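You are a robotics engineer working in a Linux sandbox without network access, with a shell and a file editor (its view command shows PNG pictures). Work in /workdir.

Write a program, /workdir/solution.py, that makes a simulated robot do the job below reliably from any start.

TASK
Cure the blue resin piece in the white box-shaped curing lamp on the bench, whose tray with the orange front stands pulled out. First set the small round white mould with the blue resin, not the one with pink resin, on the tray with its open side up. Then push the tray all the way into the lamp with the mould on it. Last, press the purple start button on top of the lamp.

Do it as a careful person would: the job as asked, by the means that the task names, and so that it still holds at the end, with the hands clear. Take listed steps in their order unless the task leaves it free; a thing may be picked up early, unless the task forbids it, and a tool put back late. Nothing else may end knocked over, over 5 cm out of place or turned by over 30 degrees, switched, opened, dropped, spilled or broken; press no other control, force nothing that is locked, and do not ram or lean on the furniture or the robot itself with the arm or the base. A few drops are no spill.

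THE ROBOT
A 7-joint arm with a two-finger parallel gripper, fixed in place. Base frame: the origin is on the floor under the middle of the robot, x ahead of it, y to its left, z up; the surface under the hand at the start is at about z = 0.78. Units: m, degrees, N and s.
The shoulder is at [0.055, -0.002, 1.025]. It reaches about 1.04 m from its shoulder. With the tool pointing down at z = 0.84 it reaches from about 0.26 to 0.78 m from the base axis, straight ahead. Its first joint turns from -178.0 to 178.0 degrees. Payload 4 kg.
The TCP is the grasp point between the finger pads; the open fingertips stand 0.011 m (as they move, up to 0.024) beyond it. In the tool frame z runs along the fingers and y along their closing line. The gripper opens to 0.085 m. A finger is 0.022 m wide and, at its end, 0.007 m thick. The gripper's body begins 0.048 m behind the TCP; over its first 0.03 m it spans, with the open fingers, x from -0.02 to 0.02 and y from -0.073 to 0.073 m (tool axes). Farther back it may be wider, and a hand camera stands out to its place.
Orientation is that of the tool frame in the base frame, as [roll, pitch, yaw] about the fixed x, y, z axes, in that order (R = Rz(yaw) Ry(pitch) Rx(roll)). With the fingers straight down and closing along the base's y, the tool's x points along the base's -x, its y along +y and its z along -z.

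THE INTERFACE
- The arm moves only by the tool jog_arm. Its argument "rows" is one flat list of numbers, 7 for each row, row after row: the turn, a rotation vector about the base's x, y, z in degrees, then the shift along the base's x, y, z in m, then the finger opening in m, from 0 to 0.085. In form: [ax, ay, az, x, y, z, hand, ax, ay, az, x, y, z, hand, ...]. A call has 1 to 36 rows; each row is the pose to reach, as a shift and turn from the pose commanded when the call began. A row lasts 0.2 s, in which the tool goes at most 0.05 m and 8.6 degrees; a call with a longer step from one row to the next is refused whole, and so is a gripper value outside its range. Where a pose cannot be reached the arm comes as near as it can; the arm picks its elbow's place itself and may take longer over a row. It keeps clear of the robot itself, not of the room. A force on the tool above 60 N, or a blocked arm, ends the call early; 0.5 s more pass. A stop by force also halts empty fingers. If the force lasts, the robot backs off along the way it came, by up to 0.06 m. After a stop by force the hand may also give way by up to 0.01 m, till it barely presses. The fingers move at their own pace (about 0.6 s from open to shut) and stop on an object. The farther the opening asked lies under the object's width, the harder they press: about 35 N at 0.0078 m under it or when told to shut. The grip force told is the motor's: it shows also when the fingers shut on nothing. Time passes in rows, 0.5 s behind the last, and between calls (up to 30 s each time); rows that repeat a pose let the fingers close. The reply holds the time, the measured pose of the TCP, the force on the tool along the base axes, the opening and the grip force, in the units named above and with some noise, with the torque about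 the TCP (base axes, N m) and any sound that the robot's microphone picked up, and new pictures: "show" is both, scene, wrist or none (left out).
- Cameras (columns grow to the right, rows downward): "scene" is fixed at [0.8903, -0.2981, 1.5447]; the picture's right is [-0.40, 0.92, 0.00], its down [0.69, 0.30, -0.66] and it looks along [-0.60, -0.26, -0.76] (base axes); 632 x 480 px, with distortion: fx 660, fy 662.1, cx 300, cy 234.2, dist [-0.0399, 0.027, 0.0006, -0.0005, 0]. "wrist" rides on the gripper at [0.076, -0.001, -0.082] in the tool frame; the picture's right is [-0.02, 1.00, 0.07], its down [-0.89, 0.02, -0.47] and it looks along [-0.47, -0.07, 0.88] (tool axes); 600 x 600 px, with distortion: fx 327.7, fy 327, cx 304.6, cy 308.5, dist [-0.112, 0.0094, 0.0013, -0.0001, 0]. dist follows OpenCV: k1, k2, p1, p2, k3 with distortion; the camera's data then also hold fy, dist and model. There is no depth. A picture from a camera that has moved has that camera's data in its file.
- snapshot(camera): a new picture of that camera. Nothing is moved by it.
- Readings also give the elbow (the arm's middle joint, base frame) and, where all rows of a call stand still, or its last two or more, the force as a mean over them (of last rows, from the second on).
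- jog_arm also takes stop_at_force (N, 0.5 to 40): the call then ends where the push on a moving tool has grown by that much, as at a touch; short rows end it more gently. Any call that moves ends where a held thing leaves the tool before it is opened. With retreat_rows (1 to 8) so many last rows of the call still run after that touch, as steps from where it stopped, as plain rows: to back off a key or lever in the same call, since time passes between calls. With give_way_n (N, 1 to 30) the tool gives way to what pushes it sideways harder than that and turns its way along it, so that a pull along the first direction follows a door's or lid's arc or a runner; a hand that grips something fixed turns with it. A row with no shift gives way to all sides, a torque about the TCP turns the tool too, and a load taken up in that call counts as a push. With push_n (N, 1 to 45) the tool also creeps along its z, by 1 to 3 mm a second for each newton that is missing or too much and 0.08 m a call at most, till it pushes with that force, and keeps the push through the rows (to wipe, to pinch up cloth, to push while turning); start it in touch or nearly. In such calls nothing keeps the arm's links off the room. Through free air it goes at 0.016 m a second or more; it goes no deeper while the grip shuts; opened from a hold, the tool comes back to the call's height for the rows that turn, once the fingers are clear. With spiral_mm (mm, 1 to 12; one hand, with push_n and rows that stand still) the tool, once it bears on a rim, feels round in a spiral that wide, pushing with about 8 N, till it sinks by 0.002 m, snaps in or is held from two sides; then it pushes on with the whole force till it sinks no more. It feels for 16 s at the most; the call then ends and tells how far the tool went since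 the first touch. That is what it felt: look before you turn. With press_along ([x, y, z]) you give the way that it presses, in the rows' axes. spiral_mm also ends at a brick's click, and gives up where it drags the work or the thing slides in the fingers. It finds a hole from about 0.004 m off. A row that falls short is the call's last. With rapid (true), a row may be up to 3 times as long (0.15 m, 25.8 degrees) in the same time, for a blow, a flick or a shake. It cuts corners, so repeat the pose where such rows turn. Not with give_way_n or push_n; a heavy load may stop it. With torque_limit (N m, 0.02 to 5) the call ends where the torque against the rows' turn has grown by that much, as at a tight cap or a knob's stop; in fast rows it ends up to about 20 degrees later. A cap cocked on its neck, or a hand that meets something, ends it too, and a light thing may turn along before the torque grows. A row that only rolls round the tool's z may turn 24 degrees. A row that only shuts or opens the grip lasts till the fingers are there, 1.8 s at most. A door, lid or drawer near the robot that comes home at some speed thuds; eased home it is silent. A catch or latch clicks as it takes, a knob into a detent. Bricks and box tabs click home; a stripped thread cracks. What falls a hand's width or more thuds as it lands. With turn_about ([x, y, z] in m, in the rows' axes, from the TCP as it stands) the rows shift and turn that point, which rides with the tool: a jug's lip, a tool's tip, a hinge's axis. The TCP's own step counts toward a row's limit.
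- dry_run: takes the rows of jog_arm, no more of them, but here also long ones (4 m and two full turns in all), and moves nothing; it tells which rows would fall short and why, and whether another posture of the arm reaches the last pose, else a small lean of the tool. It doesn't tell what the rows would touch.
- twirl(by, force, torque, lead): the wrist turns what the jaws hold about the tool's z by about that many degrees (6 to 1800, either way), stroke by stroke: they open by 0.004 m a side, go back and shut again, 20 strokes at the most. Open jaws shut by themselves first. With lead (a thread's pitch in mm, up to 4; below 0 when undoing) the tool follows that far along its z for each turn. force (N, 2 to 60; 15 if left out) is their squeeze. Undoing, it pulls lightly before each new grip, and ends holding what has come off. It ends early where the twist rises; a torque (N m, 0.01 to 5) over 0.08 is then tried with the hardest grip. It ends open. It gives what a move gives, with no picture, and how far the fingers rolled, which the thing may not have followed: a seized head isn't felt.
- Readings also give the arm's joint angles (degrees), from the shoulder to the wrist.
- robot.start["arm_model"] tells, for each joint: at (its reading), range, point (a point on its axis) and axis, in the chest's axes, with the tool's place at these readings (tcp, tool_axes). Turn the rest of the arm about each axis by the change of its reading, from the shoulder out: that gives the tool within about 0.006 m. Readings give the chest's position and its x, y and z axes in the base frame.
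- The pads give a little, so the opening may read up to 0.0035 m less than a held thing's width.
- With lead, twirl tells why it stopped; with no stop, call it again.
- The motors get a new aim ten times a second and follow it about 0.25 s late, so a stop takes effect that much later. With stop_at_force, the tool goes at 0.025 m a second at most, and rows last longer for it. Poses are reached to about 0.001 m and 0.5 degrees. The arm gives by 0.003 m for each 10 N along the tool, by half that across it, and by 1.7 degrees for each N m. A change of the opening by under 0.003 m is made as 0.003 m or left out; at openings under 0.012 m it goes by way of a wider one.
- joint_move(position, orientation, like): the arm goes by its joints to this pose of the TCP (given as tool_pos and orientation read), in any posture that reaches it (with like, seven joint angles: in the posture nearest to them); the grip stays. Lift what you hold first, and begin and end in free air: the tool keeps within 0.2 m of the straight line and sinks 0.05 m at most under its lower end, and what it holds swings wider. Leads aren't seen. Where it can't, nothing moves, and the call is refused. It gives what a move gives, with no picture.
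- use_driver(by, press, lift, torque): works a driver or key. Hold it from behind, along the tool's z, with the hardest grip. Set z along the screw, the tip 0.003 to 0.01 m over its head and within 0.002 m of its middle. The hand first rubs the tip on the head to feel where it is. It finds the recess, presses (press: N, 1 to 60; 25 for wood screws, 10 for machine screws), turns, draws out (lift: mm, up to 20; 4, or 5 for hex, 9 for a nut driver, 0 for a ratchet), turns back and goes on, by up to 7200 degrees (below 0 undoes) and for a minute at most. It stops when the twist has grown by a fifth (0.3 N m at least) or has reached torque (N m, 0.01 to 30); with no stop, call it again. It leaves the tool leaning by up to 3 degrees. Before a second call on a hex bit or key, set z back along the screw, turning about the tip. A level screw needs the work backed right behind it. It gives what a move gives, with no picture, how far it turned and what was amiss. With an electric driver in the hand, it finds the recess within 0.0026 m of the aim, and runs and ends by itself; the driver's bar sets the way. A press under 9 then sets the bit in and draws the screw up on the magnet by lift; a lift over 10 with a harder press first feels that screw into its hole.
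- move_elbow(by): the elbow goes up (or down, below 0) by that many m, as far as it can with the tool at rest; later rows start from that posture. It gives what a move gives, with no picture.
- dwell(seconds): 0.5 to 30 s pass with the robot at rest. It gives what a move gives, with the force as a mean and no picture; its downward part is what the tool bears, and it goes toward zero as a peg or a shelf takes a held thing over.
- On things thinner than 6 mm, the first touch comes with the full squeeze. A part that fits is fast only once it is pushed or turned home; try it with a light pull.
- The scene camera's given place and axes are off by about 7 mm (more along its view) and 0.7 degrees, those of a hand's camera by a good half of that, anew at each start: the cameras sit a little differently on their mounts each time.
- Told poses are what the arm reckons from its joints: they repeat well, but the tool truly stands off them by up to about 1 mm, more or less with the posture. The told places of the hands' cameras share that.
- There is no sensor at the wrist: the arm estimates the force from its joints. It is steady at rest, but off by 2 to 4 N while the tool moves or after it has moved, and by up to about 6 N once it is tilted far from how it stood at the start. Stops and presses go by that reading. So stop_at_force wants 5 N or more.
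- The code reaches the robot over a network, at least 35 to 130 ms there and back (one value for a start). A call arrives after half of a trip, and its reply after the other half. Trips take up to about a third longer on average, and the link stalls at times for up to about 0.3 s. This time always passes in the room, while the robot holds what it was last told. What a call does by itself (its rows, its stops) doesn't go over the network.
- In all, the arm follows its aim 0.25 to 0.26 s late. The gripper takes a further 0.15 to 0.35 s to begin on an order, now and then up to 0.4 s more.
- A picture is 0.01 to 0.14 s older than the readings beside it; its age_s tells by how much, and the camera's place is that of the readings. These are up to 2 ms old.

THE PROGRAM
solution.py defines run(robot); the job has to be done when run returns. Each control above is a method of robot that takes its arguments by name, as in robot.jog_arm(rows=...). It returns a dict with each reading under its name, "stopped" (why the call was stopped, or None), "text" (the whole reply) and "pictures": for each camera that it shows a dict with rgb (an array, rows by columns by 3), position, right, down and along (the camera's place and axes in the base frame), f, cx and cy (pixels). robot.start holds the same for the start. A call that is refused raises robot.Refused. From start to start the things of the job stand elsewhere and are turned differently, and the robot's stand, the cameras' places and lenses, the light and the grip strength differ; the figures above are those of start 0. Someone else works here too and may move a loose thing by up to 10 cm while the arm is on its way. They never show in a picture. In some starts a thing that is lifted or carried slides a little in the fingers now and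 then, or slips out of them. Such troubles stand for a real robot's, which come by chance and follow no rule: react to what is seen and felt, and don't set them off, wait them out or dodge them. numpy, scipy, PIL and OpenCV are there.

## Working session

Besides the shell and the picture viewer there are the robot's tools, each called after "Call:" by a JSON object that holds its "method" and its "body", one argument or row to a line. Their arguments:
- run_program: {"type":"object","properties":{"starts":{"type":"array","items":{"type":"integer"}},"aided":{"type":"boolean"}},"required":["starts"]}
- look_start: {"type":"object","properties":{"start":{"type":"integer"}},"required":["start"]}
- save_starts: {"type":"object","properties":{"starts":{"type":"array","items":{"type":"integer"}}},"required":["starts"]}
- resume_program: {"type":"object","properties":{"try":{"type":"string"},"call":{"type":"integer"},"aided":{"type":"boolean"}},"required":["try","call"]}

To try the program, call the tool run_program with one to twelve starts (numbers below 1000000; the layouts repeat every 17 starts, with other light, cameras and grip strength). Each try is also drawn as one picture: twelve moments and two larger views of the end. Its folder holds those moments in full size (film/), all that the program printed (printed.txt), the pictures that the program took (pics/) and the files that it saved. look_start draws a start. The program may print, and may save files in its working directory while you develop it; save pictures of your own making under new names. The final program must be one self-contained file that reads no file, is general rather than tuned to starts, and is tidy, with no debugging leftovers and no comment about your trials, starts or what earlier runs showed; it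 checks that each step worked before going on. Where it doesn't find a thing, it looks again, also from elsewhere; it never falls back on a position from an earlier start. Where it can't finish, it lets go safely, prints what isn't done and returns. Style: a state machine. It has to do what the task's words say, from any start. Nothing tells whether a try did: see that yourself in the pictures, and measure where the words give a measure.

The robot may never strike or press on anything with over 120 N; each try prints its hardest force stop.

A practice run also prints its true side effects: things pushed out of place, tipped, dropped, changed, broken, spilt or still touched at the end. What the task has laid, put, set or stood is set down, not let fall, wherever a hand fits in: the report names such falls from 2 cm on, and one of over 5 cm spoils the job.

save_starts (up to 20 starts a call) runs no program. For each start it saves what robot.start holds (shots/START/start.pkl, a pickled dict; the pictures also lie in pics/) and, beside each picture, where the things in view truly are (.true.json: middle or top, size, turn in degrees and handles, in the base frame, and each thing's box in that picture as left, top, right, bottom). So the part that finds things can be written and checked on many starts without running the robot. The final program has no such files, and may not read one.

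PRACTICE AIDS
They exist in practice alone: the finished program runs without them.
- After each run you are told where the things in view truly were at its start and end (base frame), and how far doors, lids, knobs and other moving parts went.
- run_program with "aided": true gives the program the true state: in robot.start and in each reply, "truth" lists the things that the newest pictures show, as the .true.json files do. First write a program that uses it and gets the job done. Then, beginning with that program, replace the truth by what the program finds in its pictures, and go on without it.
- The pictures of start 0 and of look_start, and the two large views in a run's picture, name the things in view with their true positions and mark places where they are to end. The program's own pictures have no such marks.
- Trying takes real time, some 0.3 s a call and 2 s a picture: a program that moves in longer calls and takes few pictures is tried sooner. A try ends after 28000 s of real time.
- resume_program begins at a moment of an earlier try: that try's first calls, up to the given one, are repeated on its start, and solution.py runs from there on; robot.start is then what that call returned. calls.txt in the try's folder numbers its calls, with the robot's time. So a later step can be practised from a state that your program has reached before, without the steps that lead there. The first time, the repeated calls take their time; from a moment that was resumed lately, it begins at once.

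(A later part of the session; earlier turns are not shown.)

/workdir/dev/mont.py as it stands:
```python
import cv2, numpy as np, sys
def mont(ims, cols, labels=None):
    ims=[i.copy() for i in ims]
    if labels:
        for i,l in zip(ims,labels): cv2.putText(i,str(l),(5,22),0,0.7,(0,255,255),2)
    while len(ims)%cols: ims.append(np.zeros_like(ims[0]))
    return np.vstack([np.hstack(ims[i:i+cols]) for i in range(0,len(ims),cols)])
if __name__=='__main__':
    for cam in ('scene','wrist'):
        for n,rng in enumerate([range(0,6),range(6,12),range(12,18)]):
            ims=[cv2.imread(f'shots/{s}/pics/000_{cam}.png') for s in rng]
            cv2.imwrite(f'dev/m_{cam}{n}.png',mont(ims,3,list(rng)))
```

```bash
cd /workdir; cat > dev/common.py <<'E'
import json,pickle,numpy as np,cv2,sys
sys.path.insert(0,'/workdir'); sys.path.insert(0,'/workdir/dev')
np.set_printoptions(precision=4,suppress=True,linewidth=200)
def load(s):
    d=pickle.load(open(f'/workdir/shots/{s}/start.pkl','rb'))
    T=json.load(open(f'/workdir/shots/{s}/pics/000_scene.true.json'))['things']+json.load(open(f'/workdir/shots/{s}/pics/000_wrist.true.json'))['things']
    return d,truth(T)
def truth(T):
    g=lambda n:[t for t in T if t['name']==n][0]
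    t=dict(m=np.array(g('resin mould')['centre']),top=np.array(g('resin curing lamp tray top')['top']),h=np.array(g('resin curing lamp tray')['handles'][0]),b=np.array(g('resin curing lamp start button')['handles'][0]),now=g('resin curing lamp tray')['now'],all=T)
    t['z0']=t['m'][2]-0.008
    u=t['top']-t['h'];u[2]=0;u/=np.linalg.norm(u);t['u']=u;t['l']=np.cross([0,0,1],u); t['hd']=np.degrees(np.arctan2(u[1],u[0]))
    return t
def proj(p,P):
    R=np.array([p['right'],p['down'],p['along']]); X=(np.atleast_2d(P)-p['position'])@R.T
    K=np.array([[p['f'],0,p['cx']],[0,p['fy'],p['cy']],[0,0,1]])
    return cv2.projectPoints(X,np.zeros(3),np.zeros(3),K,np.array(p['dist'],float))[0][:,0]
E
cat > dev/cols.py <<'E'
from common import *
out={k:[] for k in 'mbp'}; tiles=[]
for s in range(80):
    d,t=load(s)
    for c,p in d['pictures'].items():
        hsv=cv2.cvtColor(cv2.GaussianBlur(p['rgb'],(0,0),0.7),cv2.COLOR_RGB2HSV)
        for k,P in (('m',t['m']),('b',t['b']-0.005*t['u']),('p',t['top']-0.068*t['u']+0.05*t['l']+[0,0,0.02])):
            x,y=np.round(proj(p,P)[0]).astype(int)
            if 20<=x<hsv.shape[1]-20 and 20<=y<(hsv.shape[0]-20 if c=='scene' else 300):
                out[k].append([*hsv[y,x],s,c=='wrist'])
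                if k=='m': tiles.append(cv2.resize(p['rgb'][y-20:y+20,x-20:x+20,::-1],None,fx=2,fy=2))
            elif c=='scene': print('out',s,k,end='; ')
for k,v in out.items():
    v=np.array(v); print(k,len(v)); print(np.percentile(v[:,:3],[0,2,10,50,90,98,100],axis=0).T.round())
from mont import mont
cv2.imwrite('/workdir/dev/v.png',mont(tiles,16))
E
cd dev; python3 cols.py
```

```text
m 125
[[  0.   7.  38. 109. 146. 175. 177.]
 [  1.   2.  10.  51. 151. 167. 177.]
 [110. 132. 163. 210. 239. 253. 255.]]
b 82
[[  0.   0.  12. 134. 156. 171. 176.]
 [  0.   1.   3.  20.  93. 124. 142.]
 [121. 136. 151. 224. 254. 255. 255.]]
p 99
[[  0.   3.   9.  12.  15.  25. 147.]
 [  4.  12.  27. 169. 238. 251. 253.]
 [ 73.  86. 109. 147. 217. 245. 255.]]
```

View /workdir/dev/v.png

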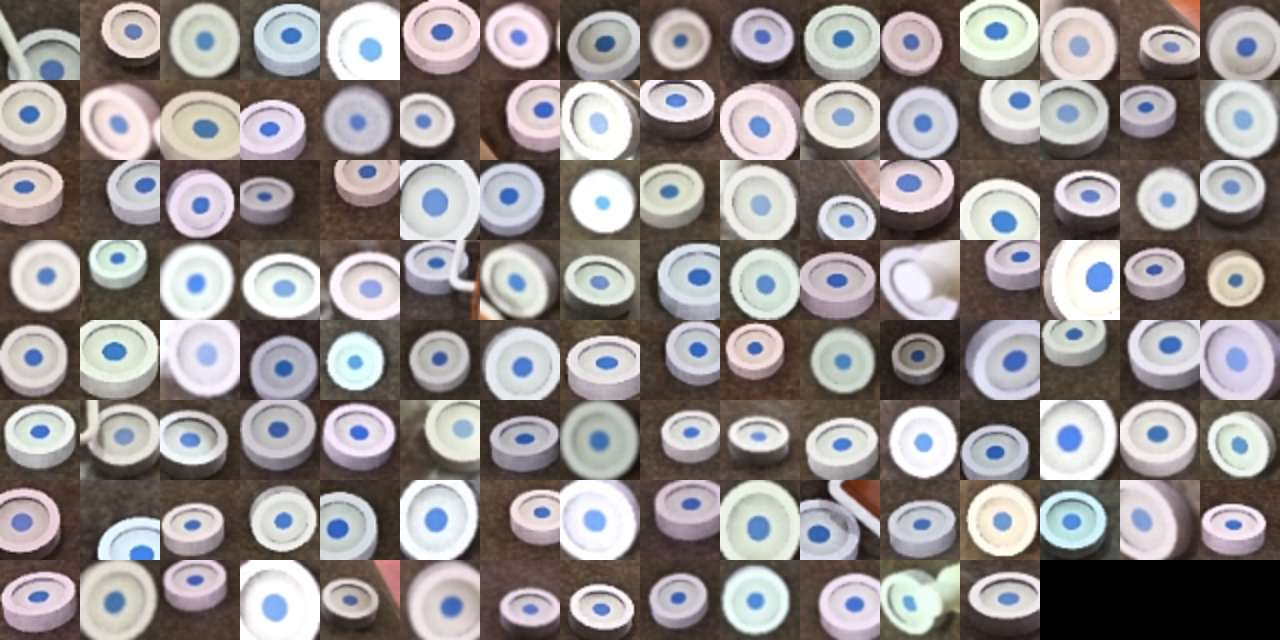

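```bash
cd /workdir; cat > solution.py <<'E'
import numpy as np, pickle
from scipy.spatial.transform import Rotation as Ro
UP=np.array([0,0,1.])
def att(heading,lean):
    return Ro.from_euler('xyz',[180,-lean,heading],degrees=True).as_matrix()
def az(p): return np.degrees(np.arctan2(p[1],p[0]-0.06))
def dirn(h): return np.array([np.cos(np.radians(h)),np.sin(np.radians(h)),0])
def span(p,h,l): return np.linalg.norm(p-0.3095*att(h,l)[:,2]-[0.06,0,1.025])
def viewpos(target,h,l,dist,side=0):
    R=att(h,l); a=np.radians(10)
    return target-R@(np.array([0.08,-side,-0.08])+dist*np.array([-np.sin(a),0,np.cos(a)]))
class A:
    def __init__(s,robot):
        s.r=robot; s.last=robot.start; s.w=0.085; s.log=[]; s.T={}; s.pink=None
        s.note(robot.start,'start')
    def note(s,r,tag):
        if 'tool_pos' in r:
            s.last=r
            print(tag,r['time'],r['tool_pos'],r['force'],r['gripper_width'],r['grasp_force'],(r['stopped'] or '')[:90],r['text'].split('chest axes')[-1].split('\n')[1:] or '',file=open('out.txt','a'))
        if r.get('pictures'):
            s.log.append((tag,r))
            T=r['truth']; T=T['things'] if isinstance(T,dict) else T
            ms=[t for t in T if t['name']=='resin mould']
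            if len(ms)==2: s.pink=np.array(ms[1]['centre'])
            for t in T:
                if t['name']!='resin mould': s.T[t['name']]=t
            if ms and (s.pink is None or len(ms)==2 or np.linalg.norm(s.pink-ms[0]['centre'])>0.01): s.T['m']=ms[0]
        return r
    def go(s,p,h=None,l=None,w=None,step=0.04,tag='go',hold=0,**k):
        h=s.h if h is None else h; l=s.l if l is None else l
        if w is not None: s.w=w
        d=np.array(p)-s.p; R0=att(s.h,s.l)
        n=int(max(1,np.ceil(np.linalg.norm(d)/step),np.ceil(np.hypot(h-s.h,l-s.l)/8)))
        if 'show' in k and 'stop_at_force' not in k: hold=2
        rows=[]
        for t in [i/n for i in range(1,n+1)]+[1]*hold:
            rows+=[*Ro.from_matrix(att(s.h+t*(h-s.h),s.l+t*(l-s.l))@R0.T).as_rotvec(degrees=True),*(d*t),s.w]
        r=s.note(s.r.jog_arm(rows=[float(x) for x in rows],**k),tag)
        t=1
        if r['stopped'] and d@d>0: t=(np.array(r['tool_pos'])-s.p)@d/(d@d)
        s.p=s.p+t*d; s.h+=t*(h-s.h); s.l+=t*(l-s.l)
        return r
def run(robot):
    a=A(robot)
    def lamp():
        g=a.T.get
        top=np.array(g('resin curing lamp tray top')['top']); h=np.array(g('resin curing lamp tray')['handles'][0]); b=np.array(g('resin curing lamp start button')['handles'][0]); now=g('resin curing lamp tray')['now']
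        u=-np.array(g('resin curing lamp tray')['axis']);u/=np.linalg.norm(u)
        return top,h,b,now,u,np.degrees(np.arctan2(u[1],u[0]))
    top,h,b,now,u,hd=lamp(); m=np.array(a.T['m']['centre']); z0=m[2]-0.008
    try:
        c=b-0.08*dirn(az(b))-0.03*UP
        p=viewpos(c,az(b),35,0.36)
        a.note(robot.joint_move(position=list(p),orientation=[180,-35,az(b)],like=[az(b),10,0,90,0,50,0]),'jm')
        a.p,a.h,a.l=p,az(b),35
        a.go(p,show='wrist',tag='L0')
        c=top+0.05*UP
        for dh,l in((45,40),(-45,40),(0,42)):
            a.go(viewpos(c,hd+dh,l,0.28),hd+dh,l,show='wrist',tag='L1')
        for side,l in((0.15,20),(0,40),(-0.15,20),(0,10)):
            hh=az(m); p=viewpos(m,hh,l,0.29/np.cos(np.radians(l-10)),side)
            while span(p,hh,l)<0.29 or (p-0.31*att(hh,l)[:,2]-[0.06,0,0])@dirn(hh)<0.12:
                l-=5; p=viewpos(m,hh,l,0.29/np.cos(np.radians(l-10)),side)
            a.go(p,hh,l,show='wrist',tag='M')
        for attempt in range(4):
            m=np.array(a.T['m']['centre']); print('mould',a.T['m'])
            gh=hd
            if np.linalg.norm(m[:2]-[0.441,-0.398])<0.02: gh=-75
            while span(m+0.012*UP,gh,12)<0.265: gh-=10
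            tz=att(gh,12)[:,2]; gp=m+0.002*UP-0.012*tz
            a.go(gp-0.14*tz,gh,12,w=0.085,show='wrist',tag='m1')
            if attempt==0: print(robot.dry_run(rows=[0,0,0,*map(float,0.14*tz),0.085]),robot.dry_run(rows=[0,0,0,0.8,0,0,0.085]),file=open('dry.txt','w'))
            if np.linalg.norm(a.T['m']['centre']-m)>0.004: print('moved at m1'); continue
            a.go(gp-0.035*tz,show='wrist',tag='m2')
            if np.linalg.norm(a.T['m']['centre']-m)>0.004: print('moved at m2'); a.go(gp-0.14*tz); continue
            a.go(gp+0.015*tz,w=0.075,step=0.003,stop_at_force=6,tag='touch',show='wrist')
            print('touch h',round(a.p[2]-z0,4))
            a.go(a.p-0.006*tz)
            a.go(a.p,w=0.046,tag='grip',show='wrist')
            a.go(a.p+0.005*UP,step=0.005)
            if np.linalg.norm((m-h)[:2])<0.06: a.go(a.p-0.025*u,step=0.01)
            r=a.go(a.p+0.11*UP,step=0.02,show='both',tag='lift')
            top,h,b,now,u,hd=lamp()
            pp=top-0.01*u+0.010*UP-0.012*att(hd,12)[:,2]
            if not r['stopped']: r=a.go(pp+0.105*UP,hd,step=0.03,show='both',tag='over')
            if not r['stopped']: r=a.go(pp+0.012*UP,step=0.02,show='both',tag='low')
            if r['stopped']:
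                print('SLIP',r['stopped'],r['tool_pos'],z0)
                a.go([*a.p[:2],z0+0.2],w=0.085,show='both',tag='slipped'); continue
            break
        a.go(pp-0.015*UP,step=0.002,stop_at_force=6,tag='set',show='wrist')
        a.go(a.p,w=0.08,tag='open')
        a.go(a.p-0.12*att(hd,12)[:,2],w=0.085,show='wrist',tag='placed')
        print('placed',a.T['m'])
        a.go(viewpos(c,hd,42,0.28),hd,42,show='wrist',tag='L2')
        top,h,b,now,u,hd=lamp()
        q=h-0.04*u+0.012*UP
        a.go(q+0.10*UP,hd,15,w=0.02)
        a.go(q,show='wrist',tag='prepush')
        a.go(q+(now+0.005)*u,step=0.005,stop_at_force=25,tag='push')
        a.go(q+(now+0.025)*u,step=0.001,stop_at_force=25,tag='push2',show='wrist')
        a.go(a.p-0.03*u+0.1*UP)
        c=h+(now+0.03)*u+0.02*UP
        for dh,l in((30,45),(-30,45),(0,50)):
            a.go(viewpos(c,hd+dh,l,0.27),hd+dh,l,w=0.085,show='wrist',tag='L3')
        b0=b; top,h,b,now,u,hd=lamp(); print('after push',now,'lamp moved',np.round(b-b0,4))
        R=att(az(b),32); tz=R[:,2]
        q=b-0.024*tz+0.009*R[:,0]
        a.go(q+0.04*UP,az(b),32,w=0,show='wrist',tag='prebutton')
        a.go(q+0.008*UP)
        r=a.go(q-0.015*UP,step=0.001,stop_at_force=10,tag='press',show='wrist')
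        print('press',np.round(a.p-q,4),r['force'],r.get('heard'),r['text'].split('\n')[-1])
        a.go(q+0.04*UP)
        a.go(viewpos(c,hd,50,0.27),hd,50,w=0.085,show='wrist',tag='end')
    finally:
        pickle.dump(a.log,open('log.pkl','wb'))
E
cp solution.py dev/aided2.py
```

```text
(no output)
```

Call:
{"method": "run_program", "body": {
  "starts": [1,3,4,5,7,14],
  "aided": true
}}

```text
start 1: the program ran to its end; ended at 93 s after 40 calls; force stops 0; side effects: none; picture: runs/007_start1/film.png
truly, at the start (base frame, m): resin mould middle [0.292, -0.307, 0.78], turned 174.0 degrees; resin curing lamp tray top top [0.471, -0.593, 0.782], turned -136.0 degrees; resin curing lamp tray middle [0.455, -0.576, 0.788], slid to 0.125 (shut 0.0, open 0.125); resin curing lamp start button middle [0.488, -0.695, 0.859], slid to -0.0 (shut 0.0, open 0.003); paint bottle middle [0.47, -0.269, 0.821], turned -75.0 degrees; paint bottle middle [0.507, -0.349, 0.821], turned -95.0 degrees; bead dish middle [0.605, -0.209, 0.792], turned -46.0 degrees; paint shaker power switch middle [0.656, -0.442, 0.819], turned to -0.0 degrees (shut 0.0, open 48.0)
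truly, at the end (base frame, m): resin mould middle [0.549, -0.674, 0.79], turned -147.0 degrees; resin curing lamp tray middle [0.543, -0.666, 0.788], slid to 0.0 (shut 0.0, open 0.125); resin curing lamp start button middle [0.488, -0.696, 0.859], slid to -0.0 (shut 0.0, open 0.003); paint bottle middle [0.507, -0.349, 0.821], turned -95.0 degrees; resin curing lamp middle [0.566, -0.69, 0.815], turned -136.0 degrees; resin mould middle [0.172, -0.559, 0.78], turned -46.0 degrees; paint bottle middle [0.47, -0.269, 0.821], turned -75.0 degrees; paint shaker power switch middle [0.656, -0.442, 0.819], turned to -0.0 degrees (shut 0.0, open 48.0); paint shaker cup middle [0.716, -0.443, 0.849], turned to 0.0 degrees (shut 0.0, open 360.0); paint shaker middle [0.716, -0.443, 0.805], turned -136.0 degrees; leather patch middle [0.102, -0.645, 0.774], turned -35.0 degrees; embossing roller bed middle [0.184, -0.8, 0.81], slid to 0.0 (shut 0.0, open 0.175); bead dish middle [0.605, -0.209, 0.792], turned -46.0 degrees; resin curing lamp cord middle [0.659, -0.785, 0.803]; embossing roller middle [0.25, -0.868, 0.835], turned -136.0 degrees; resin curing lamp plug middle [0.682, -0.808, 0.882], turned -136.0 degrees
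truly, parts that move: resin curing lamp tray slides from 0 (shut) to 125 (open) mm: 125 at the start, -0 to 125 on the way, 0 at the end; resin curing lamp start button slides from 0 (shut) to 3 (open) mm: -0 at the start, -0 to 1.6 on the way, -0 at the end; paint shaker power switch turns from 0 (shut) to 48 (open) degrees: -0 at the start, -0 to -0 on the way, -0 at the end; paint shaker cup turns from 0 (shut) to 360 (open) degrees: 0 at the start, 0 to 0 on the way, 0 at the end; embossing roller bed slides from 0 (shut) to 175 (open) mm: 0 at the start, 0 to 0 on the way, 0 at the end; embossing roller crank turns from 0 (shut) to 450 (open) degrees: 0 at the start, 0 to 0 on the way, 0 at the end
mould {'name': 'resin mould', 'centre': [0.292, -0.307, 0.78], 'size': [0.056, 0.056, 0.016], 'yaw': 174.0, 'tilt': 0, 'foot_top_z': [0.772, 0.788]}
moved at m2
mould {'name': 'resin mould', 'centre': [0.279, -0.214, 0.78], 'size': [0.056, 0.056, 0.016], 'yaw': 174.0, 'tilt': 0, 'foot_top_z': [0.772, 0.788]}
touch h 0.0172
placed {'name': 'resin mould', 'centre': [0.461, -0.584, 0.79], 'size': [0.056, 0.056, 0.016], 'yaw': -147.0, 'tilt': 0, 'foot_top_z': [0.782, 0.798]}
after push 0.0 lamp moved [ 0.    -0.001  0.   ]
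press [0.     0.     0.0001] [0.6, -0.4, 3.8] click stopped in row 19: the force on the tool changed by as much as was asked; the commanded pose now lies on the row's line, as far along as the tool got

start 3: the program ran to its end; ended at 82 s after 37 calls; force stops 0; side effects: none; picture: runs/007_start3/film.png
truly, at the start (base frame, m): resin mould middle [0.441, -0.398, 0.791], turned 51.0 degrees; resin curing lamp tray top top [0.487, -0.584, 0.793], turned -135.0 degrees; resin curing lamp tray middle [0.471, -0.568, 0.798], slid to 0.1165 (shut 0.0, open 0.125); resin curing lamp start button middle [0.499, -0.681, 0.87], slid to -0.0 (shut 0.0, open 0.003); paint bottle middle [0.424, -0.327, 0.832], turned -91.0 degrees; paint bottle middle [0.504, -0.206, 0.832], turned -31.0 degrees; bead dish middle [0.611, -0.193, 0.802], turned -45.0 degrees; lid middle [0.696, -0.101, 0.862], turned -135.0 degrees
truly, at the end (base frame, m): resin mould middle [0.566, -0.663, 0.801], turned 81.0 degrees; resin curing lamp tray middle [0.555, -0.652, 0.798], slid to 0.0 (shut 0.0, open 0.125); resin curing lamp start button middle [0.501, -0.682, 0.87], slid to -0.0 (shut 0.0, open 0.003); paint bottle middle [0.424, -0.327, 0.832], turned -91.0 degrees; resin mould middle [0.236, -0.602, 0.791], turned -45.0 degrees; resin curing lamp middle [0.578, -0.675, 0.825], turned -135.0 degrees; paint shaker power switch middle [0.664, -0.426, 0.829], turned to -0.0 degrees (shut 0.0, open 48.0); leather patch middle [0.167, -0.688, 0.784], turned -34.0 degrees; paint shaker cup middle [0.725, -0.426, 0.859], turned to 0.0 degrees (shut 0.0, open 360.0); paint shaker middle [0.725, -0.426, 0.815], turned -135.0 degrees; embossing roller bed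 middle [0.25, -0.843, 0.821], slid to 0.0 (shut 0.0, open 0.175); bead dish middle [0.611, -0.193, 0.802], turned -45.0 degrees; resin curing lamp cord middle [0.672, -0.769, 0.813]; resin curing lamp plug middle [0.695, -0.792, 0.893], turned -135.0 degrees; leather patch middle [0.082, -0.745, 0.784], turned -52.0 degrees; embossing roller middle [0.317, -0.91, 0.845], turned -135.0 degrees
truly, parts that move: resin curing lamp tray slides from 0 (shut) to 125 (open) mm: 116.5 at the start, -0 to 116.5 on the way, 0 at the end; resin curing lamp start button slides from 0 (shut) to 3 (open) mm: -0 at the start, -0 to 2.8 on the way, -0 at the end; paint shaker power switch turns from 0 (shut) to 48 (open) degrees: -0 at the start, -0 to -0 on the way, -0 at the end; paint shaker cup turns from 0 (shut) to 360 (open) degrees: 0 at the start, 0 to 0 on the way, 0 at the end; embossing roller bed slides from 0 (shut) to 175 (open) mm: 0 at the start, 0 to 0 on the way, 0 at the end; embossing roller crank turns from 0 (shut) to 450 (open) degrees: 0 at the start, 0 to 0 on the way, 0 at the end
mould {'name': 'resin mould', 'centre': [0.441, -0.398, 0.791], 'size': [0.056, 0.056, 0.016], 'yaw': 51.0, 'tilt': 0, 'foot_top_z': [0.783, 0.799]}
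touch h 0.0267
placed {'name': 'resin mould', 'centre': [0.481, -0.58, 0.801], 'size': [0.056, 0.056, 0.016], 'yaw': 82.0, 'tilt': 0, 'foot_top_z': [0.793, 0.809]}
after push 0.0 lamp moved [ 0.002 -0.001  0.   ]
press [ 0.      0.     -0.0023] [-1.3, 0.6, 2.4] click stopped in row 19: the force on the tool changed by as much as was asked; the commanded pose now lies on the row's line, as far along as the tool got

start 4: the program ran to its end; ended at 81 s after 37 calls; force stops 0; side effects: mould1 tipped; mould1 was dropped, not set down; resin mould was let fall 9 cm into its place; picture: runs/007_start4/film.png
truly, at the start (base frame, m): resin mould middle [0.241, -0.192, 0.797], turned -94.0 degrees; resin curing lamp tray top top [0.468, -0.529, 0.799], turned -134.0 degrees; resin curing lamp tray middle [0.452, -0.513, 0.804], slid to 0.125 (shut 0.0, open 0.125); resin curing lamp start button middle [0.487, -0.631, 0.876], slid to -0.0 (shut 0.0, open 0.003); resin mould middle [0.118, -0.452, 0.797], turned -44.0 degrees; paint bottle middle [0.447, -0.327, 0.838], turned -43.0 degrees; leather patch middle [0.049, -0.539, 0.79], turned -33.0 degrees
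truly, at the end (base frame, m): resin mould middle [0.34, -0.392, 0.797], turned 59.0 degrees; resin curing lamp tray top top [0.468, -0.529, 0.799], turned -134.0 degrees; resin curing lamp tray middle [0.452, -0.513, 0.804], slid to 0.125 (shut 0.0, open 0.125); resin curing lamp start button middle [0.487, -0.631, 0.876], slid to -0.0 (shut 0.0, open 0.003); paint bottle middle [0.447, -0.327, 0.838], turned -43.0 degrees; paint bottle middle [0.468, -0.201, 0.838], turned -3.0 degrees; resin mould middle [0.118, -0.452, 0.797], turned -44.0 degrees; bead dish middle [0.595, -0.142, 0.81], turned -44.0 degrees; stamping top drawer middle [0.226, -0.359, 0.65], slid to 0.0 (shut 0.0, open 0.39)
truly, parts that move: resin curing lamp tray slides from 0 (shut) to 125 (open) mm: 125 at the start, 125 to 125 on the way, 125 at the end; resin curing lamp start button slides from 0 (shut) to 3 (open) mm: -0 at the start, -0 to -0 on the way, -0 at the end; paint shaker power switch turns from 0 (shut) to 48 (open) degrees: -0 at the start, -0 to -0 on the way, -0 at the end; embossing roller bed slides from 0 (shut) to 175 (open) mm: 0 at the start, 0 to 0 on the way, 0 at the end; paint shaker cup turns from 0 (shut) to 360 (open) degrees: 0 at the start, 0 to 0 on the way, 0 at the end; stamping top drawer slides from 0 (shut) to 390 (open) mm: 0 at the start, 0 to 0 on the way, 0 at the end; embossing roller crank turns from 0 (shut) to 450 (open) degrees: 0 at the start, 0 to 0 on the way, 0 at the end; stamping second drawer slides from 0 (shut) to 390 (open) mm: 0 at the start, 0 to 0 on the way, 0 at the end
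mould {'name': 'resin mould', 'centre': [0.241, -0.192, 0.797], 'size': [0.056, 0.056, 0.016], 'yaw': -94.0, 'tilt': 0, 'foot_top_z': [0.789, 0.805]}
touch h 0.0164
placed {'name': 'resin mould', 'centre': [0.34, -0.392, 0.797], 'size': [0.056, 0.056, 0.016], 'yaw': 59.0, 'tilt': 180, 'foot_top_z': [0.789, 0.805]}
after push 0.125 lamp moved [0. 0. 0.]
press [ 0.     0.    -0.015] [0.1, -1.7, 0.5] None chest axes: [[1.0, 0.0, 0.0], [0.0, 1.0, 0.0], [0.0, 0.0, 1.0]]

start 5: the program ran to its end; ended at 84 s after 37 calls; force stops 0; side effects: mould1 tipped; mould1 was dropped, not set down; resin mould was let fall 7 cm into its place; picture: runs/007_start5/film.png
truly, at the start (base frame, m): resin mould middle [0.372, -0.174, 0.796], turned -106.0 degrees; resin curing lamp tray top top [0.519, -0.554, 0.798], turned -130.0 degrees; resin curing lamp tray middle [0.502, -0.539, 0.803], slid to 0.1208 (shut 0.0, open 0.125); resin curing lamp start button middle [0.543, -0.652, 0.875], slid to -0.0 (shut 0.0, open 0.003); resin mould middle [0.336, -0.471, 0.796], turned -40.0 degrees; leather patch middle [0.247, -0.541, 0.79], turned -65.0 degrees; leather patch middle [0.196, -0.628, 0.79], turned -47.0 degrees; paint bottle middle [0.472, -0.259, 0.837], turned -47.0 degrees; embossing roller bed middle [0.37, -0.696, 0.826], slid to 0.0 (shut 0.0, open 0.175); paint bottle middle [0.529, -0.238, 0.837], turned -40.0 degrees
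truly, at the end (base frame, m): resin mould middle [0.385, -0.335, 0.796], turned -14.0 degrees; resin curing lamp tray top top [0.519, -0.554, 0.798], turned -130.0 degrees; resin curing lamp tray middle [0.502, -0.539, 0.803], slid to 0.1208 (shut 0.0, open 0.125); resin curing lamp start button middle [0.543, -0.652, 0.875], slid to -0.0 (shut 0.0, open 0.003); paint bottle middle [0.472, -0.259, 0.837], turned -47.0 degrees; paint bottle middle [0.529, -0.238, 0.837], turned -40.0 degrees; resin mould middle [0.336, -0.471, 0.796], turned -40.0 degrees; bead dish middle [0.61, -0.155, 0.808], turned -40.0 degrees; paint shaker power switch middle [0.684, -0.383, 0.835], turned to -0.0 degrees (shut 0.0, open 48.0); lid middle [0.686, -0.056, 0.867], turned -130.0 degrees; leather patch middle [0.247, -0.541, 0.79], turned -65.0 degrees; pony bead jar middle [0.686, -0.056, 0.83], turned -130.0 degrees; paint shaker cup middle [0.745, -0.377, 0.865], turned to 0.0 degrees (shut 0.0, open 360.0); paint shaker middle [0.745, -0.377, 0.821], turned -130.0 degrees; brush water pot middle [0.767, -0.162, 0.832], turned -40.0 degrees
truly, parts that move: resin curing lamp tray slides from 0 (shut) to 125 (open) mm: 120.8 at the start, 120.8 to 120.8 on the way, 120.8 at the end; resin curing lamp start button slides from 0 (shut) to 3 (open) mm: -0 at the start, -0 to -0 on the way, -0 at the end; embossing roller bed slides from 0 (shut) to 175 (open) mm: 0 at the start, 0 to 0 on the way, 0 at the end; paint shaker power switch turns from 0 (shut) to 48 (open) degrees: -0 at the start, -0 to -0 on the way, -0 at the end; embossing roller crank turns from 0 (shut) to 450 (open) degrees: 0 at the start, 0 to 0 on the way, 0 at the end; paint shaker cup turns from 0 (shut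) to 360 (open) degrees: 0 at the start, 0 to 0 on the way, 0 at the end
mould {'name': 'resin mould', 'centre': [0.372, -0.174, 0.796], 'size': [0.056, 0.056, 0.016], 'yaw': -106.0, 'tilt': 0, 'foot_top_z': [0.788, 0.804]}
touch h 0.0166
placed {'name': 'resin mould', 'centre': [0.385, -0.335, 0.796], 'size': [0.056, 0.056, 0.016], 'yaw': -14.0, 'tilt': 180, 'foot_top_z': [0.788, 0.804]}
after push 0.1208 lamp moved [0. 0. 0.]
press [ 0.     0.    -0.015] [0.1, 1.3, 1.3] None chest axes: [[1.0, 0.0, 0.0], [0.0, 1.0, 0.0], [0.0, 0.0, 1.0]]

start 7: the program ran to its end; ended at 90 s after 37 calls; force stops 0; side effects: none; picture: runs/007_start7/film.png
truly, at the start (base frame, m): resin mould middle [0.121, -0.49, 0.79], turned -131.0 degrees; resin curing lamp tray top top [0.513, -0.604, 0.792], turned -137.0 degrees; resin curing lamp tray middle [0.497, -0.587, 0.797], slid to 0.1183 (shut 0.0, open 0.125); resin curing lamp start button middle [0.523, -0.702, 0.869], slid to -0.0 (shut 0.0, open 0.003); paint bottle middle [0.458, -0.31, 0.831], turned -4.0 degrees; paint bottle middle [0.561, -0.289, 0.831], turned -47.0 degrees; bead dish middle [0.651, -0.218, 0.802], turned -47.0 degrees; lid middle [0.739, -0.129, 0.861], turned -137.0 degrees; pony bead jar middle [0.739, -0.129, 0.823], turned -137.0 degrees
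truly, at the end (base frame, m): resin mould middle [0.589, -0.684, 0.8], turned -131.0 degrees; resin curing lamp tray middle [0.58, -0.674, 0.797], slid to 0.0 (shut 0.0, open 0.125); resin curing lamp start button middle [0.524, -0.703, 0.869], slid to -0.0 (shut 0.0, open 0.003); resin mould middle [0.281, -0.552, 0.79], turned -47.0 degrees; paint bottle middle [0.458, -0.31, 0.831], turned -4.0 degrees; resin curing lamp middle [0.602, -0.699, 0.824], turned -137.0 degrees; paint bottle middle [0.561, -0.289, 0.831], turned -47.0 degrees; paint shaker power switch middle [0.697, -0.453, 0.828], turned to -0.0 degrees (shut 0.0, open 48.0); leather patch middle [0.209, -0.636, 0.783], turned -36.0 degrees; embossing roller bed middle [0.308, -0.764, 0.82], slid to 0.0 (shut 0.0, open 0.175); paint shaker cup middle [0.757, -0.455, 0.858], turned to 0.0 degrees (shut 0.0, open 360.0); stamping top drawer middle [0.274, -0.419, 0.643], slid to 0.0 (shut 0.0, open 0.39); paint shaker middle [0.757, -0.455, 0.814], turned -137.0 degrees; embossing roller middle [0.323, -0.858, 0.844], turned -171.0 degrees; embossing roller crank middle [0.297, -0.862, 0.86], turned to 0.0 degrees (shut 0.0, open 450.0); leather patch middle [0.122, -0.69, 0.783], turned -54.0 degrees
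truly, parts that move: resin curing lamp tray slides from 0 (shut) to 125 (open) mm: 118.3 at the start, -0 to 118.3 on the way, 0 at the end; resin curing lamp start button slides from 0 (shut) to 3 (open) mm: -0 at the start, -0 to 1.4 on the way, -0 at the end; embossing roller bed slides from 0 (shut) to 175 (open) mm: 0 at the start, 0 to 0 on the way, 0 at the end; paint shaker power switch turns from 0 (shut) to 48 (open) degrees: -0 at the start, -0 to -0 on the way, -0 at the end; paint shaker cup turns from 0 (shut) to 360 (open) degrees: 0 at the start, 0 to 0 on the way, 0 at the end; embossing roller crank turns from 0 (shut) to 450 (open) degrees: 0 at the start, 0 to 0 on the way, 0 at the end; stamping top drawer slides from 0 (shut) to 390 (open) mm: 0 at the start, 0 to 0 on the way, 0 at the end; resin drawer slides from 0 (shut) to 390 (open) mm: 0 at the start, 0 to 0 on the way, 0 at the end
mould {'name': 'resin mould', 'centre': [0.121, -0.49, 0.79], 'size': [0.056, 0.056, 0.016], 'yaw': -131.0, 'tilt': 0, 'foot_top_z': [0.782, 0.798]}
touch h 0.016
placed {'name': 'resin mould', 'centre': [0.506, -0.597, 0.8], 'size': [0.056, 0.056, 0.016], 'yaw': -131.0, 'tilt': 0, 'foot_top_z': [0.792, 0.808]}
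after push 0.0 lamp moved [ 0.001 -0.001  0.   ]
press [ 0.      0.     -0.0009] [-0.3, 0.3, 1.8] click stopped in row 20: the force on the tool changed by as much as was asked; the commanded pose now lies on the row's line, as far along as the tool got

start 14: the program ran to its end; ended at 91 s after 37 calls; force stops 0; side effects: mould1 tipped; mould1 was dropped, not set down; resin mould was let fall 6 cm into its place; picture: runs/007_start14/film.png
truly, at the start (base frame, m): resin mould middle [0.201, -0.213, 0.788], turned 144.0 degrees; resin curing lamp tray top top [0.596, -0.477, 0.79], turned -128.0 degrees; resin curing lamp tray middle [0.578, -0.463, 0.795], slid to 0.1114 (shut 0.0, open 0.125); resin curing lamp start button middle [0.614, -0.568, 0.867], slid to -0.0 (shut 0.0, open 0.003); paint bottle middle [0.517, -0.195, 0.829], turned -10.0 degrees
truly, at the end (base frame, m): resin mould middle [0.384, -0.348, 0.788], turned 74.0 degrees; resin curing lamp tray top top [0.596, -0.477, 0.79], turned -128.0 degrees; resin curing lamp tray middle [0.578, -0.463, 0.795], slid to 0.1114 (shut 0.0, open 0.125); resin curing lamp start button middle [0.614, -0.568, 0.867], slid to -0.0 (shut 0.0, open 0.003); paint bottle middle [0.517, -0.195, 0.829], turned -10.0 degrees; resin mould middle [0.196, -0.402, 0.788], turned -38.0 degrees; paint bottle middle [0.629, -0.169, 0.829], turned -59.0 degrees; stamping top drawer middle [0.326, -0.325, 0.641], slid to 0.0 (shut 0.0, open 0.39); leather patch middle [0.137, -0.496, 0.781], turned -27.0 degrees; embossing roller bed middle [0.237, -0.64, 0.818], slid to 0.0 (shut 0.0, open 0.175); bead dish middle [0.671, -0.071, 0.8], turned -38.0 degrees
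truly, parts that move: resin curing lamp tray slides from 0 (shut) to 125 (open) mm: 111.4 at the start, 111.4 to 111.4 on the way, 111.4 at the end; resin curing lamp start button slides from 0 (shut) to 3 (open) mm: -0 at the start, -0 to -0 on the way, -0 at the end; paint shaker power switch turns from 0 (shut) to 48 (open) degrees: -0 at the start, -0 to -0 on the way, -0 at the end; embossing roller bed slides from 0 (shut) to 175 (open) mm: 0 at the start, 0 to 0 on the way, 0 at the end; embossing roller crank turns from 0 (shut) to 450 (open) degrees: 0 at the start, 0 to 0 on the way, 0 at the end; paint shaker cup turns from 0 (shut) to 360 (open) degrees: 0 at the start, 0 to 0 on the way, 0 at the end; stamping top drawer slides from 0 (shut) to 390 (open) mm: 0 at the start, 0 to 0 on the way, 0 at the end; stamping second drawer slides from 0 (shut) to 390 (open) mm: 0 at the start, 0 to 0 on the way, 0 at the end
mould {'name': 'resin mould', 'centre': [0.201, -0.213, 0.788], 'size': [0.056, 0.056, 0.016], 'yaw': 144.0, 'tilt': 0, 'foot_top_z': [0.78, 0.796]}
touch h 0.0195
placed {'name': 'resin mould', 'centre': [0.384, -0.348, 0.788], 'size': [0.056, 0.056, 0.016], 'yaw': 74.0, 'tilt': 180, 'foot_top_z': [0.78, 0.796]}
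after push 0.1114 lamp moved [0. 0. 0.]
press [ 0.     0.    -0.015] [2.0, -1.0, 0.5] None chest axes: [[1.0, 0.0, 0.0], [0.0, 1.0, 0.0], [0.0, 0.0, 1.0]]
```

```bash
cd /workdir; for s in 4 5 14 3 1; do echo == $s; grep -A7 '^touch' runs/007_start$s/out.txt | cut -c1-150; done; python3 - <<'E'
s=open('/workdir/runs/007_start1/dry.txt').read()
import re
print(re.sub(r"'truth': \[.*?\}\]\}", "}", s)[:900])
E
cat > dev/lg.py <<'E'
import sys,cv2,pickle
sys.path.insert(0,'/workdir/dev')
from mont import mont
ims=[];lab=[]
for d in sys.argv[1].split(','):
    for tag,r in pickle.load(open(f'/workdir/runs/{d}/log.pkl','rb')):
        if tag in sys.argv[2].split(','): ims.append(r['pictures']['wrist']['rgb'][:,:,::-1]); lab.append(d[9:]+' '+tag)
sc=float(sys.argv[4])
cv2.imwrite('/workdir/dev/v.png',cv2.resize(mont(ims,int(sys.argv[3]),lab),None,fx=sc,fy=sc,interpolation=cv2.INTER_AREA))
E
python3 dev/lg.py 007_start4,007_start5,007_start14 touch,grip,lift,over 4 0.55
```

```text
== 4
touch 34.5 [0.2423, -0.191, 0.8054] [-0.5, -2.3, -0.5] 0.0752 0.2 stopped in row 16: the force on the tool changed by as much as was asked; the comman
go 35.3 [0.2422, -0.1893, 0.8111] [-1.0, -2.0, -1.8] 0.0752 0.0  
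grip 37.4 [0.2426, -0.1902, 0.8123] [-1.3, -2.3, 2.3] 0.0514 26.5  
go 38.4 [0.2422, -0.1896, 0.8154] [-1.2, -2.7, -1.8] 0.0514 25.5  
lift 40.6 [0.242, -0.1903, 0.9261] [0.3, -1.3, -1.4] 0.0514 25.7  
over 42.9 [0.3359, -0.3312, 0.9263] [0.5, -2.5, 0.1] 0.0514 25.3  
low 43.7 [0.3388, -0.3313, 0.9186] [1.0, -2.4, -0.2] 0.0514 25.6  
set 45.4 [0.3404, -0.3315, 0.9112] [0.0, -1.3, 0.0] 0.0514 25.9  
== 5
touch 31.0 [0.3711, -0.1729, 0.8046] [-0.8, 0.6, 1.2] 0.0752 0.1 stopped in row 16: the force on the tool changed by as much as was asked; the command
go 31.8 [0.3702, -0.1728, 0.8101] [-1.4, 0.0, -0.6] 0.0752 0.1  
grip 33.8 [0.3704, -0.1728, 0.8109] [-1.6, -0.3, 1.8] 0.052 20.8  
go 34.8 [0.3703, -0.1725, 0.8152] [-0.8, 0.6, -1.4] 0.052 20.3  
lift 37.0 [0.3701, -0.1719, 0.9254] [-0.9, -0.5, -0.5] 0.052 20.9  
over 38.8 [0.4226, -0.3131, 0.9249] [-0.9, 1.2, -0.4] 0.052 21.1  
low 39.6 [0.4239, -0.3124, 0.9161] [0.0, 1.0, -0.1] 0.052 21.3  
set 42.8 [0.4253, -0.3104, 0.8942] [-1.5, 1.2, -1.1] 0.052 21.3  
== 14
touch 35.8 [0.2025, -0.2131, 0.7997] [0.4, 0.1, 10.5] 0.066 2.6 stopped in row 16: the force on the tool changed by as much as was asked; the commande
go 36.6 [0.2029, -0.2116, 0.8026] [0.3, -0.5, -0.5] 0.0747 0.0  
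grip 38.1 [0.2029, -0.2117, 0.8034] [0.4, -1.3, 1.4] 0.0512 17.4  
go 39.1 [0.2026, -0.2112, 0.8076] [-0.3, 1.1, -0.9] 0.0512 17.5  
lift 41.3 [0.2029, -0.211, 0.9178] [0.1, -1.9, 0.1] 0.0512 17.7  
over 43.7 [0.3946, -0.3387, 0.9155] [1.2, -1.9, 0.4] 0.0508 16.4  
low 44.7 [0.3967, -0.3382, 0.8979] [0.8, -0.1, -0.2] 0.0508 16.1  
set 48.1 [0.3979, -0.3367, 0.8742] [2.4, -0.9, 0.8] 0.0508 16.8  
== 3
touch 33.1 [0.4405, -0.3948, 0.8098] [-0.6, -0.1, -1.3] 0.0752 0.1 stopped in row 13: the force on the tool changed by as much as was asked; the comma
go 34.0 [0.4396, -0.3934, 0.8159] [0.5, 0.0, -1.4] 0.0752 0.2  
grip 35.8 [0.4396, -0.3935, 0.8162] [-0.3, 0.3, 1.3] 0.0528 14.7  
go 36.7 [0.4402, -0.3934, 0.8204] [-0.7, -0.7, -3.0] 0.0528 14.6  
lift 38.8 [0.4391, -0.3933, 0.931] [-1.1, 0.8, -2.3] 0.0528 14.0  
over 41.2 [0.4777, -0.5755, 0.9194] [0.9, 1.3, -2.6] 0.0528 14.5  
low 43.2 [0.4779, -0.5757, 0.8267] [0.9, 2.8, -0.3] 0.0528 14.3  
set 44.7 [0.4781, -0.5758, 0.8262] [0.1, 3.4, 0.3] 0.0528 14.4 stopped in row 5: the force on the tool changed by as much as was asked; the commanded 
== 1
touch 39.4 [0.279, -0.2121, 0.7891] [-0.6, -0.8, 2.3] 0.0752 0.5 stopped in row 16: the force on the tool changed by as much as was asked; the command
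go 40.3 [0.2787, -0.2105, 0.7949] [0.1, -1.3, 0.6] 0.0752 0.1  
grip 42.4 [0.2788, -0.2109, 0.7955] [-0.4, -1.7, 5.6] 0.0515 24.3  
go 43.5 [0.2794, -0.2115, 0.7999] [0.9, -1.6, 0.2] 0.0512 24.6  
lift 45.8 [0.2795, -0.2109, 0.91] [-0.8, -0.4, 0.1] 0.0512 24.3  
over 49.7 [0.4615, -0.5843, 0.9078] [-0.1, -1.7, -0.9] 0.0512 24.4  
low 51.8 [0.4619, -0.584, 0.8151] [0.2, -1.5, -1.3] 0.0512 24.2  
set 54.1 [0.4615, -0.5842, 0.806] [0.4, -1.1, -0.1] 0.0512 24.3 stopped in row 8: the force on the tool changed by as much as was asked; the commanded
{'stopped': None, 'text': 'every row is in reach', 'every row is in reach': '', 'truth': [{'name': 'resin mould', 'centre': [0.292, -0.307, 0.78], 'size': [0.056, 0.056, 0.016], 'yaw': 174.0, 'tilt': 0, 'foot_top_z': [0.772, 0.788]}, {'name': 'resin curing lamp tray top', 'top': [0.471, -0.593, 0.782], 'size': [0.13, 0.12], 'yaw': -136.0}, {'name': 'resin curing lamp tray', 'centre': [0.455, -0.576, 0.788], 'handles': [[0.402, -0.522, 0.807]], 'moves': 'slides', 'axis': [-0.7, 0.71, 0.0], 'now': 0.125, 'shut_open': [0.0, 0.125]}, {'name': 'resin curing lamp start button', 'centre': [0.488, -0.695, 0.859], 'handles': [[0.488, -0.695, 0.862]], 'moves': 'slides', 'axis': [0.0, 0.0, -1.0], 'now': -0.0, 'shut_open': [0.0, 0.003]}, {'name': 'paint bottle', 'centre': [0.47, -0.269, 0.821], 'size': [0.035, 0.035, 0.098], 'yaw': -75.0, 'tilt': 0, 'foot_top_z': [0.772, 0.87]}, {'name': 'paint bott
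```

View /workdir/dev/v.png

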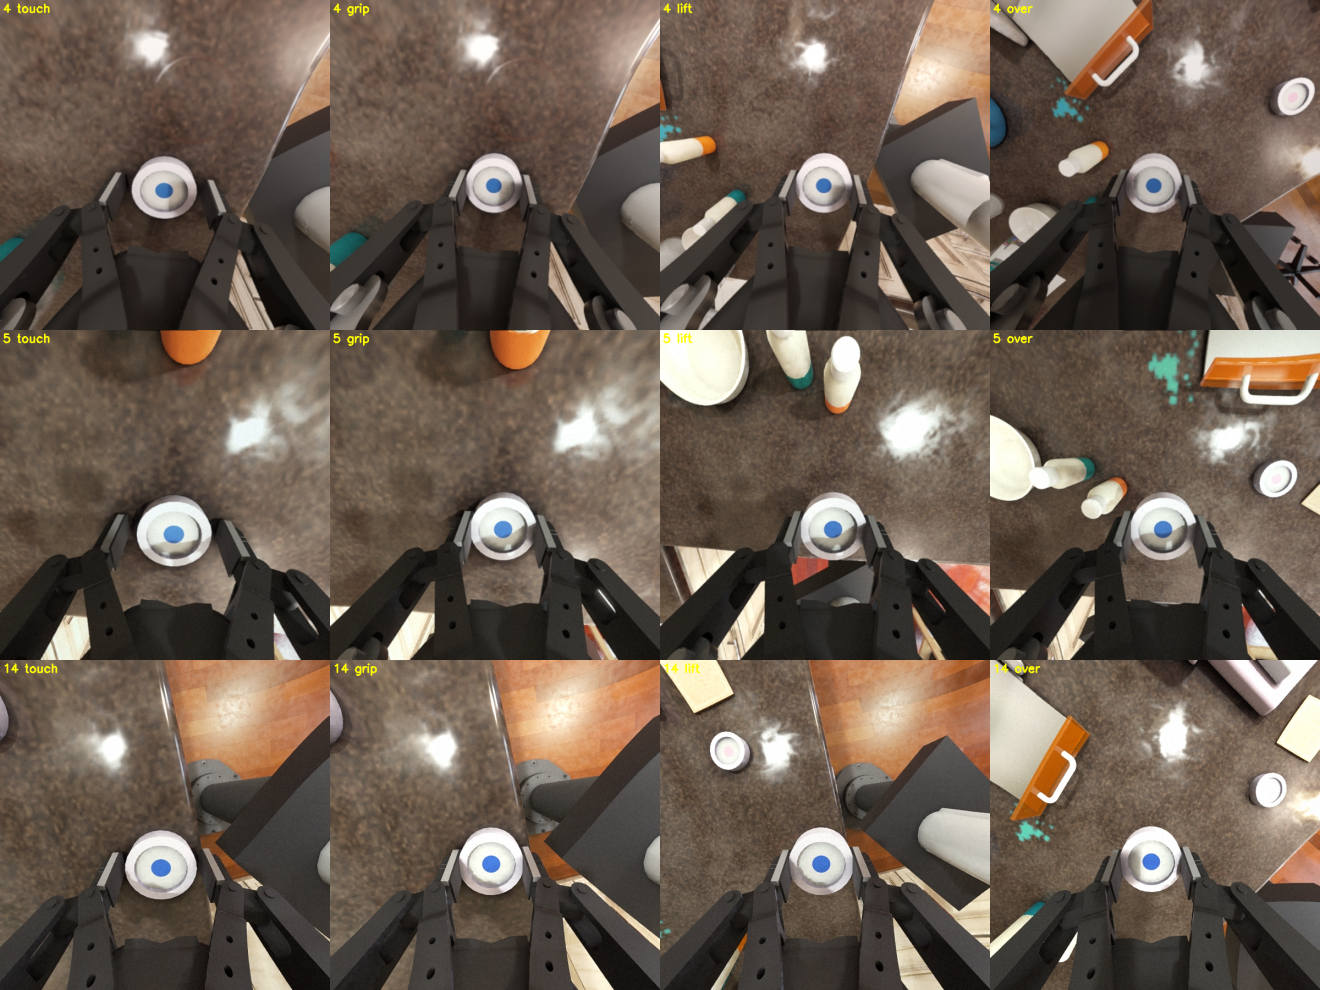

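```bash
cd /workdir; python3 - <<'E'
import pickle
for s in (4,5,14,1):
    for tag,r in pickle.load(open(f'runs/007_start{s}/log.pkl','rb')):
        if tag in('lift','over'):
            print(s,tag,r['orientation'],r['joint angles'],[k for k in r if k not in('time','tool_pos','orientation','force','moment','gripper_width','grasp_force','joint angles','elbow','chest position','chest axes','pictures','truth','text','stopped')], repr(r['text'][:200]) if tag=='over' else '')
E
sed -n '17,21p' runs/007_start5/calls.txt
```

```text
4 lift [180.0, -12.1, -124.3] [-161.8, -69.2, -54.9, 128.1, -50.5, 89.6, -3.6] ['mean force', "joints allow a turn about the tool's z of"] 
4 over [-179.6, -12.2, -89.8] [-175.3, -52.3, -85.9, 108.2, -56.1, 70.3, 13.2] ['out of reach, approached as far as the arm can', "joints allow a turn about the tool's z of"] 'time: 42.9\ntool_pos: [0.3359, -0.3312, 0.9263]\norientation: [-179.6, -12.2, -89.8]\nforce: [0.5, -2.5, 0.1]\nmoment: [0.3, 0.25, 0.18]\ngripper_width: 0.0514\ngrasp_force: 25.3\njoint angles: [-175.3, -52.'
5 lift [179.8, -12.1, -39.6] [-148.0, -47.4, -77.0, 123.0, -57.5, 69.2, 54.2] ['mean force', "joints allow a turn about the tool's z of"] 
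5 over [179.8, -12.1, -39.7] [-175.3, -55.2, -87.5, 102.2, -65.6, 78.5, 58.6] ['out of reach, approached as far as the arm can', "joints allow a turn about the tool's z of"] 'time: 38.8\ntool_pos: [0.4226, -0.3131, 0.9249]\norientation: [179.8, -12.1, -39.7]\nforce: [-0.9, 1.2, -0.4]\nmoment: [-0.19, -0.25, 0.07]\ngripper_width: 0.052\ngrasp_force: 21.1\njoint angles: [-175.3, -5'
14 lift [-179.9, -11.9, -138.3] [-162.4, -53.6, -67.6, 129.5, -44.2, 70.8, -23.2] ['mean force', "joints allow a turn about the tool's z of"] 
14 over [-179.9, -12.5, -88.4] [-175.3, -56.6, -89.3, 100.4, -58.4, 72.4, 6.3] ['out of reach, approached as far as the arm can', "joints allow a turn about the tool's z of"] 'time: 43.7\ntool_pos: [0.3946, -0.3387, 0.9155]\norientation: [-179.9, -12.5, -88.4]\nforce: [1.2, -1.9, 0.4]\nmoment: [0.23, 0.07, 0.14]\ngripper_width: 0.0508\ngrasp_force: 16.4\njoint angles: [-175.3, -56'
1 lift [-180.0, -12.0, -85.3] [-62.5, 8.1, -30.7, 130.1, 22.8, 37.7, -70.5] ['mean force', "joints allow a turn about the tool's z of"] 
1 over [-180.0, -12.2, -45.7] [-69.0, 57.7, -36.9, 48.0, 31.7, 69.5, -3.8] ['mean force', "joints allow a turn about the tool's z of"] 'time: 49.7\ntool_pos: [0.4615, -0.5843, 0.9078]\norientation: [-180.0, -12.2, -45.7]\nforce: [-0.1, -1.7, -0.9]\nmean force: [0.1, -1.63, -0.72]\nmoment: [0.2, 0.08, 0.05]\ngripper_width: 0.0512\ngrasp_force'
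17 34.8 s jog_arm
18 37.0 s jog_arm
19 38.8 s jog_arm
20 39.6 s jog_arm
21 42.8 s jog_arm
```

```bash
cd /workdir; python3 - <<'E'
import pickle,numpy as np
from scipy.spatial.transform import Rotation as Ro
for s in (5,1,7):
    for tag,r in pickle.load(open(f'runs/007_start{s}/log.pkl','rb'))[1:14 if s!=7 else 11]:
        R=Ro.from_euler('xyz',r['orientation'],degrees=True).as_matrix(); w=r['tool_pos']-0.3095*R[:,2]-[0.06,0,1.025]
        print(s,tag,np.round(r['joint angles']).astype(int),'wrist r,z',round(np.hypot(*w[:2]),2),round(w[2],2),'elbow z',round(r['elbow'][2],2))
E
```

```text
5 L0 [-67  14 -17  99   9  33  -8] wrist r,z 0.38 0.29 elbow z 1.43
5 L1 [-101   56  -56   63    6   63   71] wrist r,z 0.6 0.19 elbow z 1.26
5 L1 [  6  38  53  94   2  34 -54] wrist r,z 0.48 0.19 elbow z 1.35
5 L1 [-86  24 -34 113  -1   6  21] wrist r,z 0.37 0.18 elbow z 1.41
5 M [-138  -11  -52  128  -34   52   76] wrist r,z 0.21 0.25 elbow z 1.44
5 M [-122  -39  -44  135  -46   68   68] wrist r,z 0.15 0.25 elbow z 1.35
5 M [-109  -61  -47  128  -54   85   43] wrist r,z 0.21 0.25 elbow z 1.23
5 M [-136  -39  -61  122  -43   77   60] wrist r,z 0.24 0.27 elbow z 1.35
5 m1 [-142  -46  -69  125  -53   72   54] wrist r,z 0.26 0.22 elbow z 1.31
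5 m2 [-154  -53  -88  131  -72   62   65] wrist r,z 0.28 0.12 elbow z 1.27
5 touch [-158  -58  -95  132  -80   61   70] wrist r,z 0.29 0.08 elbow z 1.24
5 grip [-158  -57  -94  132  -79   61   70] wrist r,z 0.29 0.09 elbow z 1.25
5 lift [-148  -47  -77  123  -58   69   54] wrist r,z 0.29 0.2 elbow z 1.31
1 L0 [-72  15 -16 100  10  31  -8] wrist r,z 0.39 0.28 elbow z 1.43
1 L1 [-108   59  -61   64   12   61   68] wrist r,z 0.59 0.17 elbow z 1.24
1 L1 [ -2  38  47  95   9  32 -62] wrist r,z 0.48 0.17 elbow z 1.35
1 L1 [-90  26 -33 114  26   3  -6] wrist r,z 0.37 0.16 elbow z 1.41
1 M [-175   21  -99  128   20   39   11] wrist r,z 0.23 0.23 elbow z 1.42
1 M [-169   17 -126  134   27   38  -28] wrist r,z 0.18 0.23 elbow z 1.43
1 M [-144    2 -127  128   21   39  -51] wrist r,z 0.23 0.23 elbow z 1.45
1 M [-128    5  -78  120    7   49   -6] wrist r,z 0.27 0.26 elbow z 1.44
1 m1 [-109   18  -64  123   25   40  -16] wrist r,z 0.29 0.21 elbow z 1.43
1 m2 [-84  29 -38 128  48  22 -38] wrist r,z 0.31 0.11 elbow z 1.39
1 m1 [-80   4 -52 130  20  42 -71] wrist r,z 0.24 0.21 elbow z 1.44
1 m2 [-49  20 -19 138  48  22 -99] wrist r,z 0.26 0.11 elbow z 1.42
1 touch [ -37   27   -3  140   66   11 -115] wrist r,z 0.26 0.07 elbow z 1.4
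7 L0 [-67  17 -14  95   9  33  -8] wrist r,z 0.41 0.29 elbow z 1.43
7 L1 [-102   58  -57   62   10   59   64] wrist r,z 0.6 0.18 elbow z 1.25
7 L1 [ -4  43  46  82   6  41 -61] wrist r,z 0.53 0.18 elbow z 1.33
7 L1 [-73  25 -20 109   5   6   7] wrist r,z 0.4 0.17 elbow z 1.41
7 M [-126    9  -18  114  -10   39   33] wrist r,z 0.33 0.24 elbow z 1.44
7 M [-114   -4  -28  135  -11   20   12] wrist r,z 0.2 0.21 elbow z 1.44
7 M [-92  13 -43 113  29  44 -51] wrist r,z 0.33 0.24 elbow z 1.44
7 M [-116   18  -42  103   16   54  -15] wrist r,z 0.37 0.27 elbow z 1.43
7 m1 [-125   31  -50  100   22   51   21] wrist r,z 0.42 0.22 elbow z 1.39
7 m2 [-115   40  -40  105   30   36   14] wrist r,z 0.44 0.12 elbow z 1.35
```

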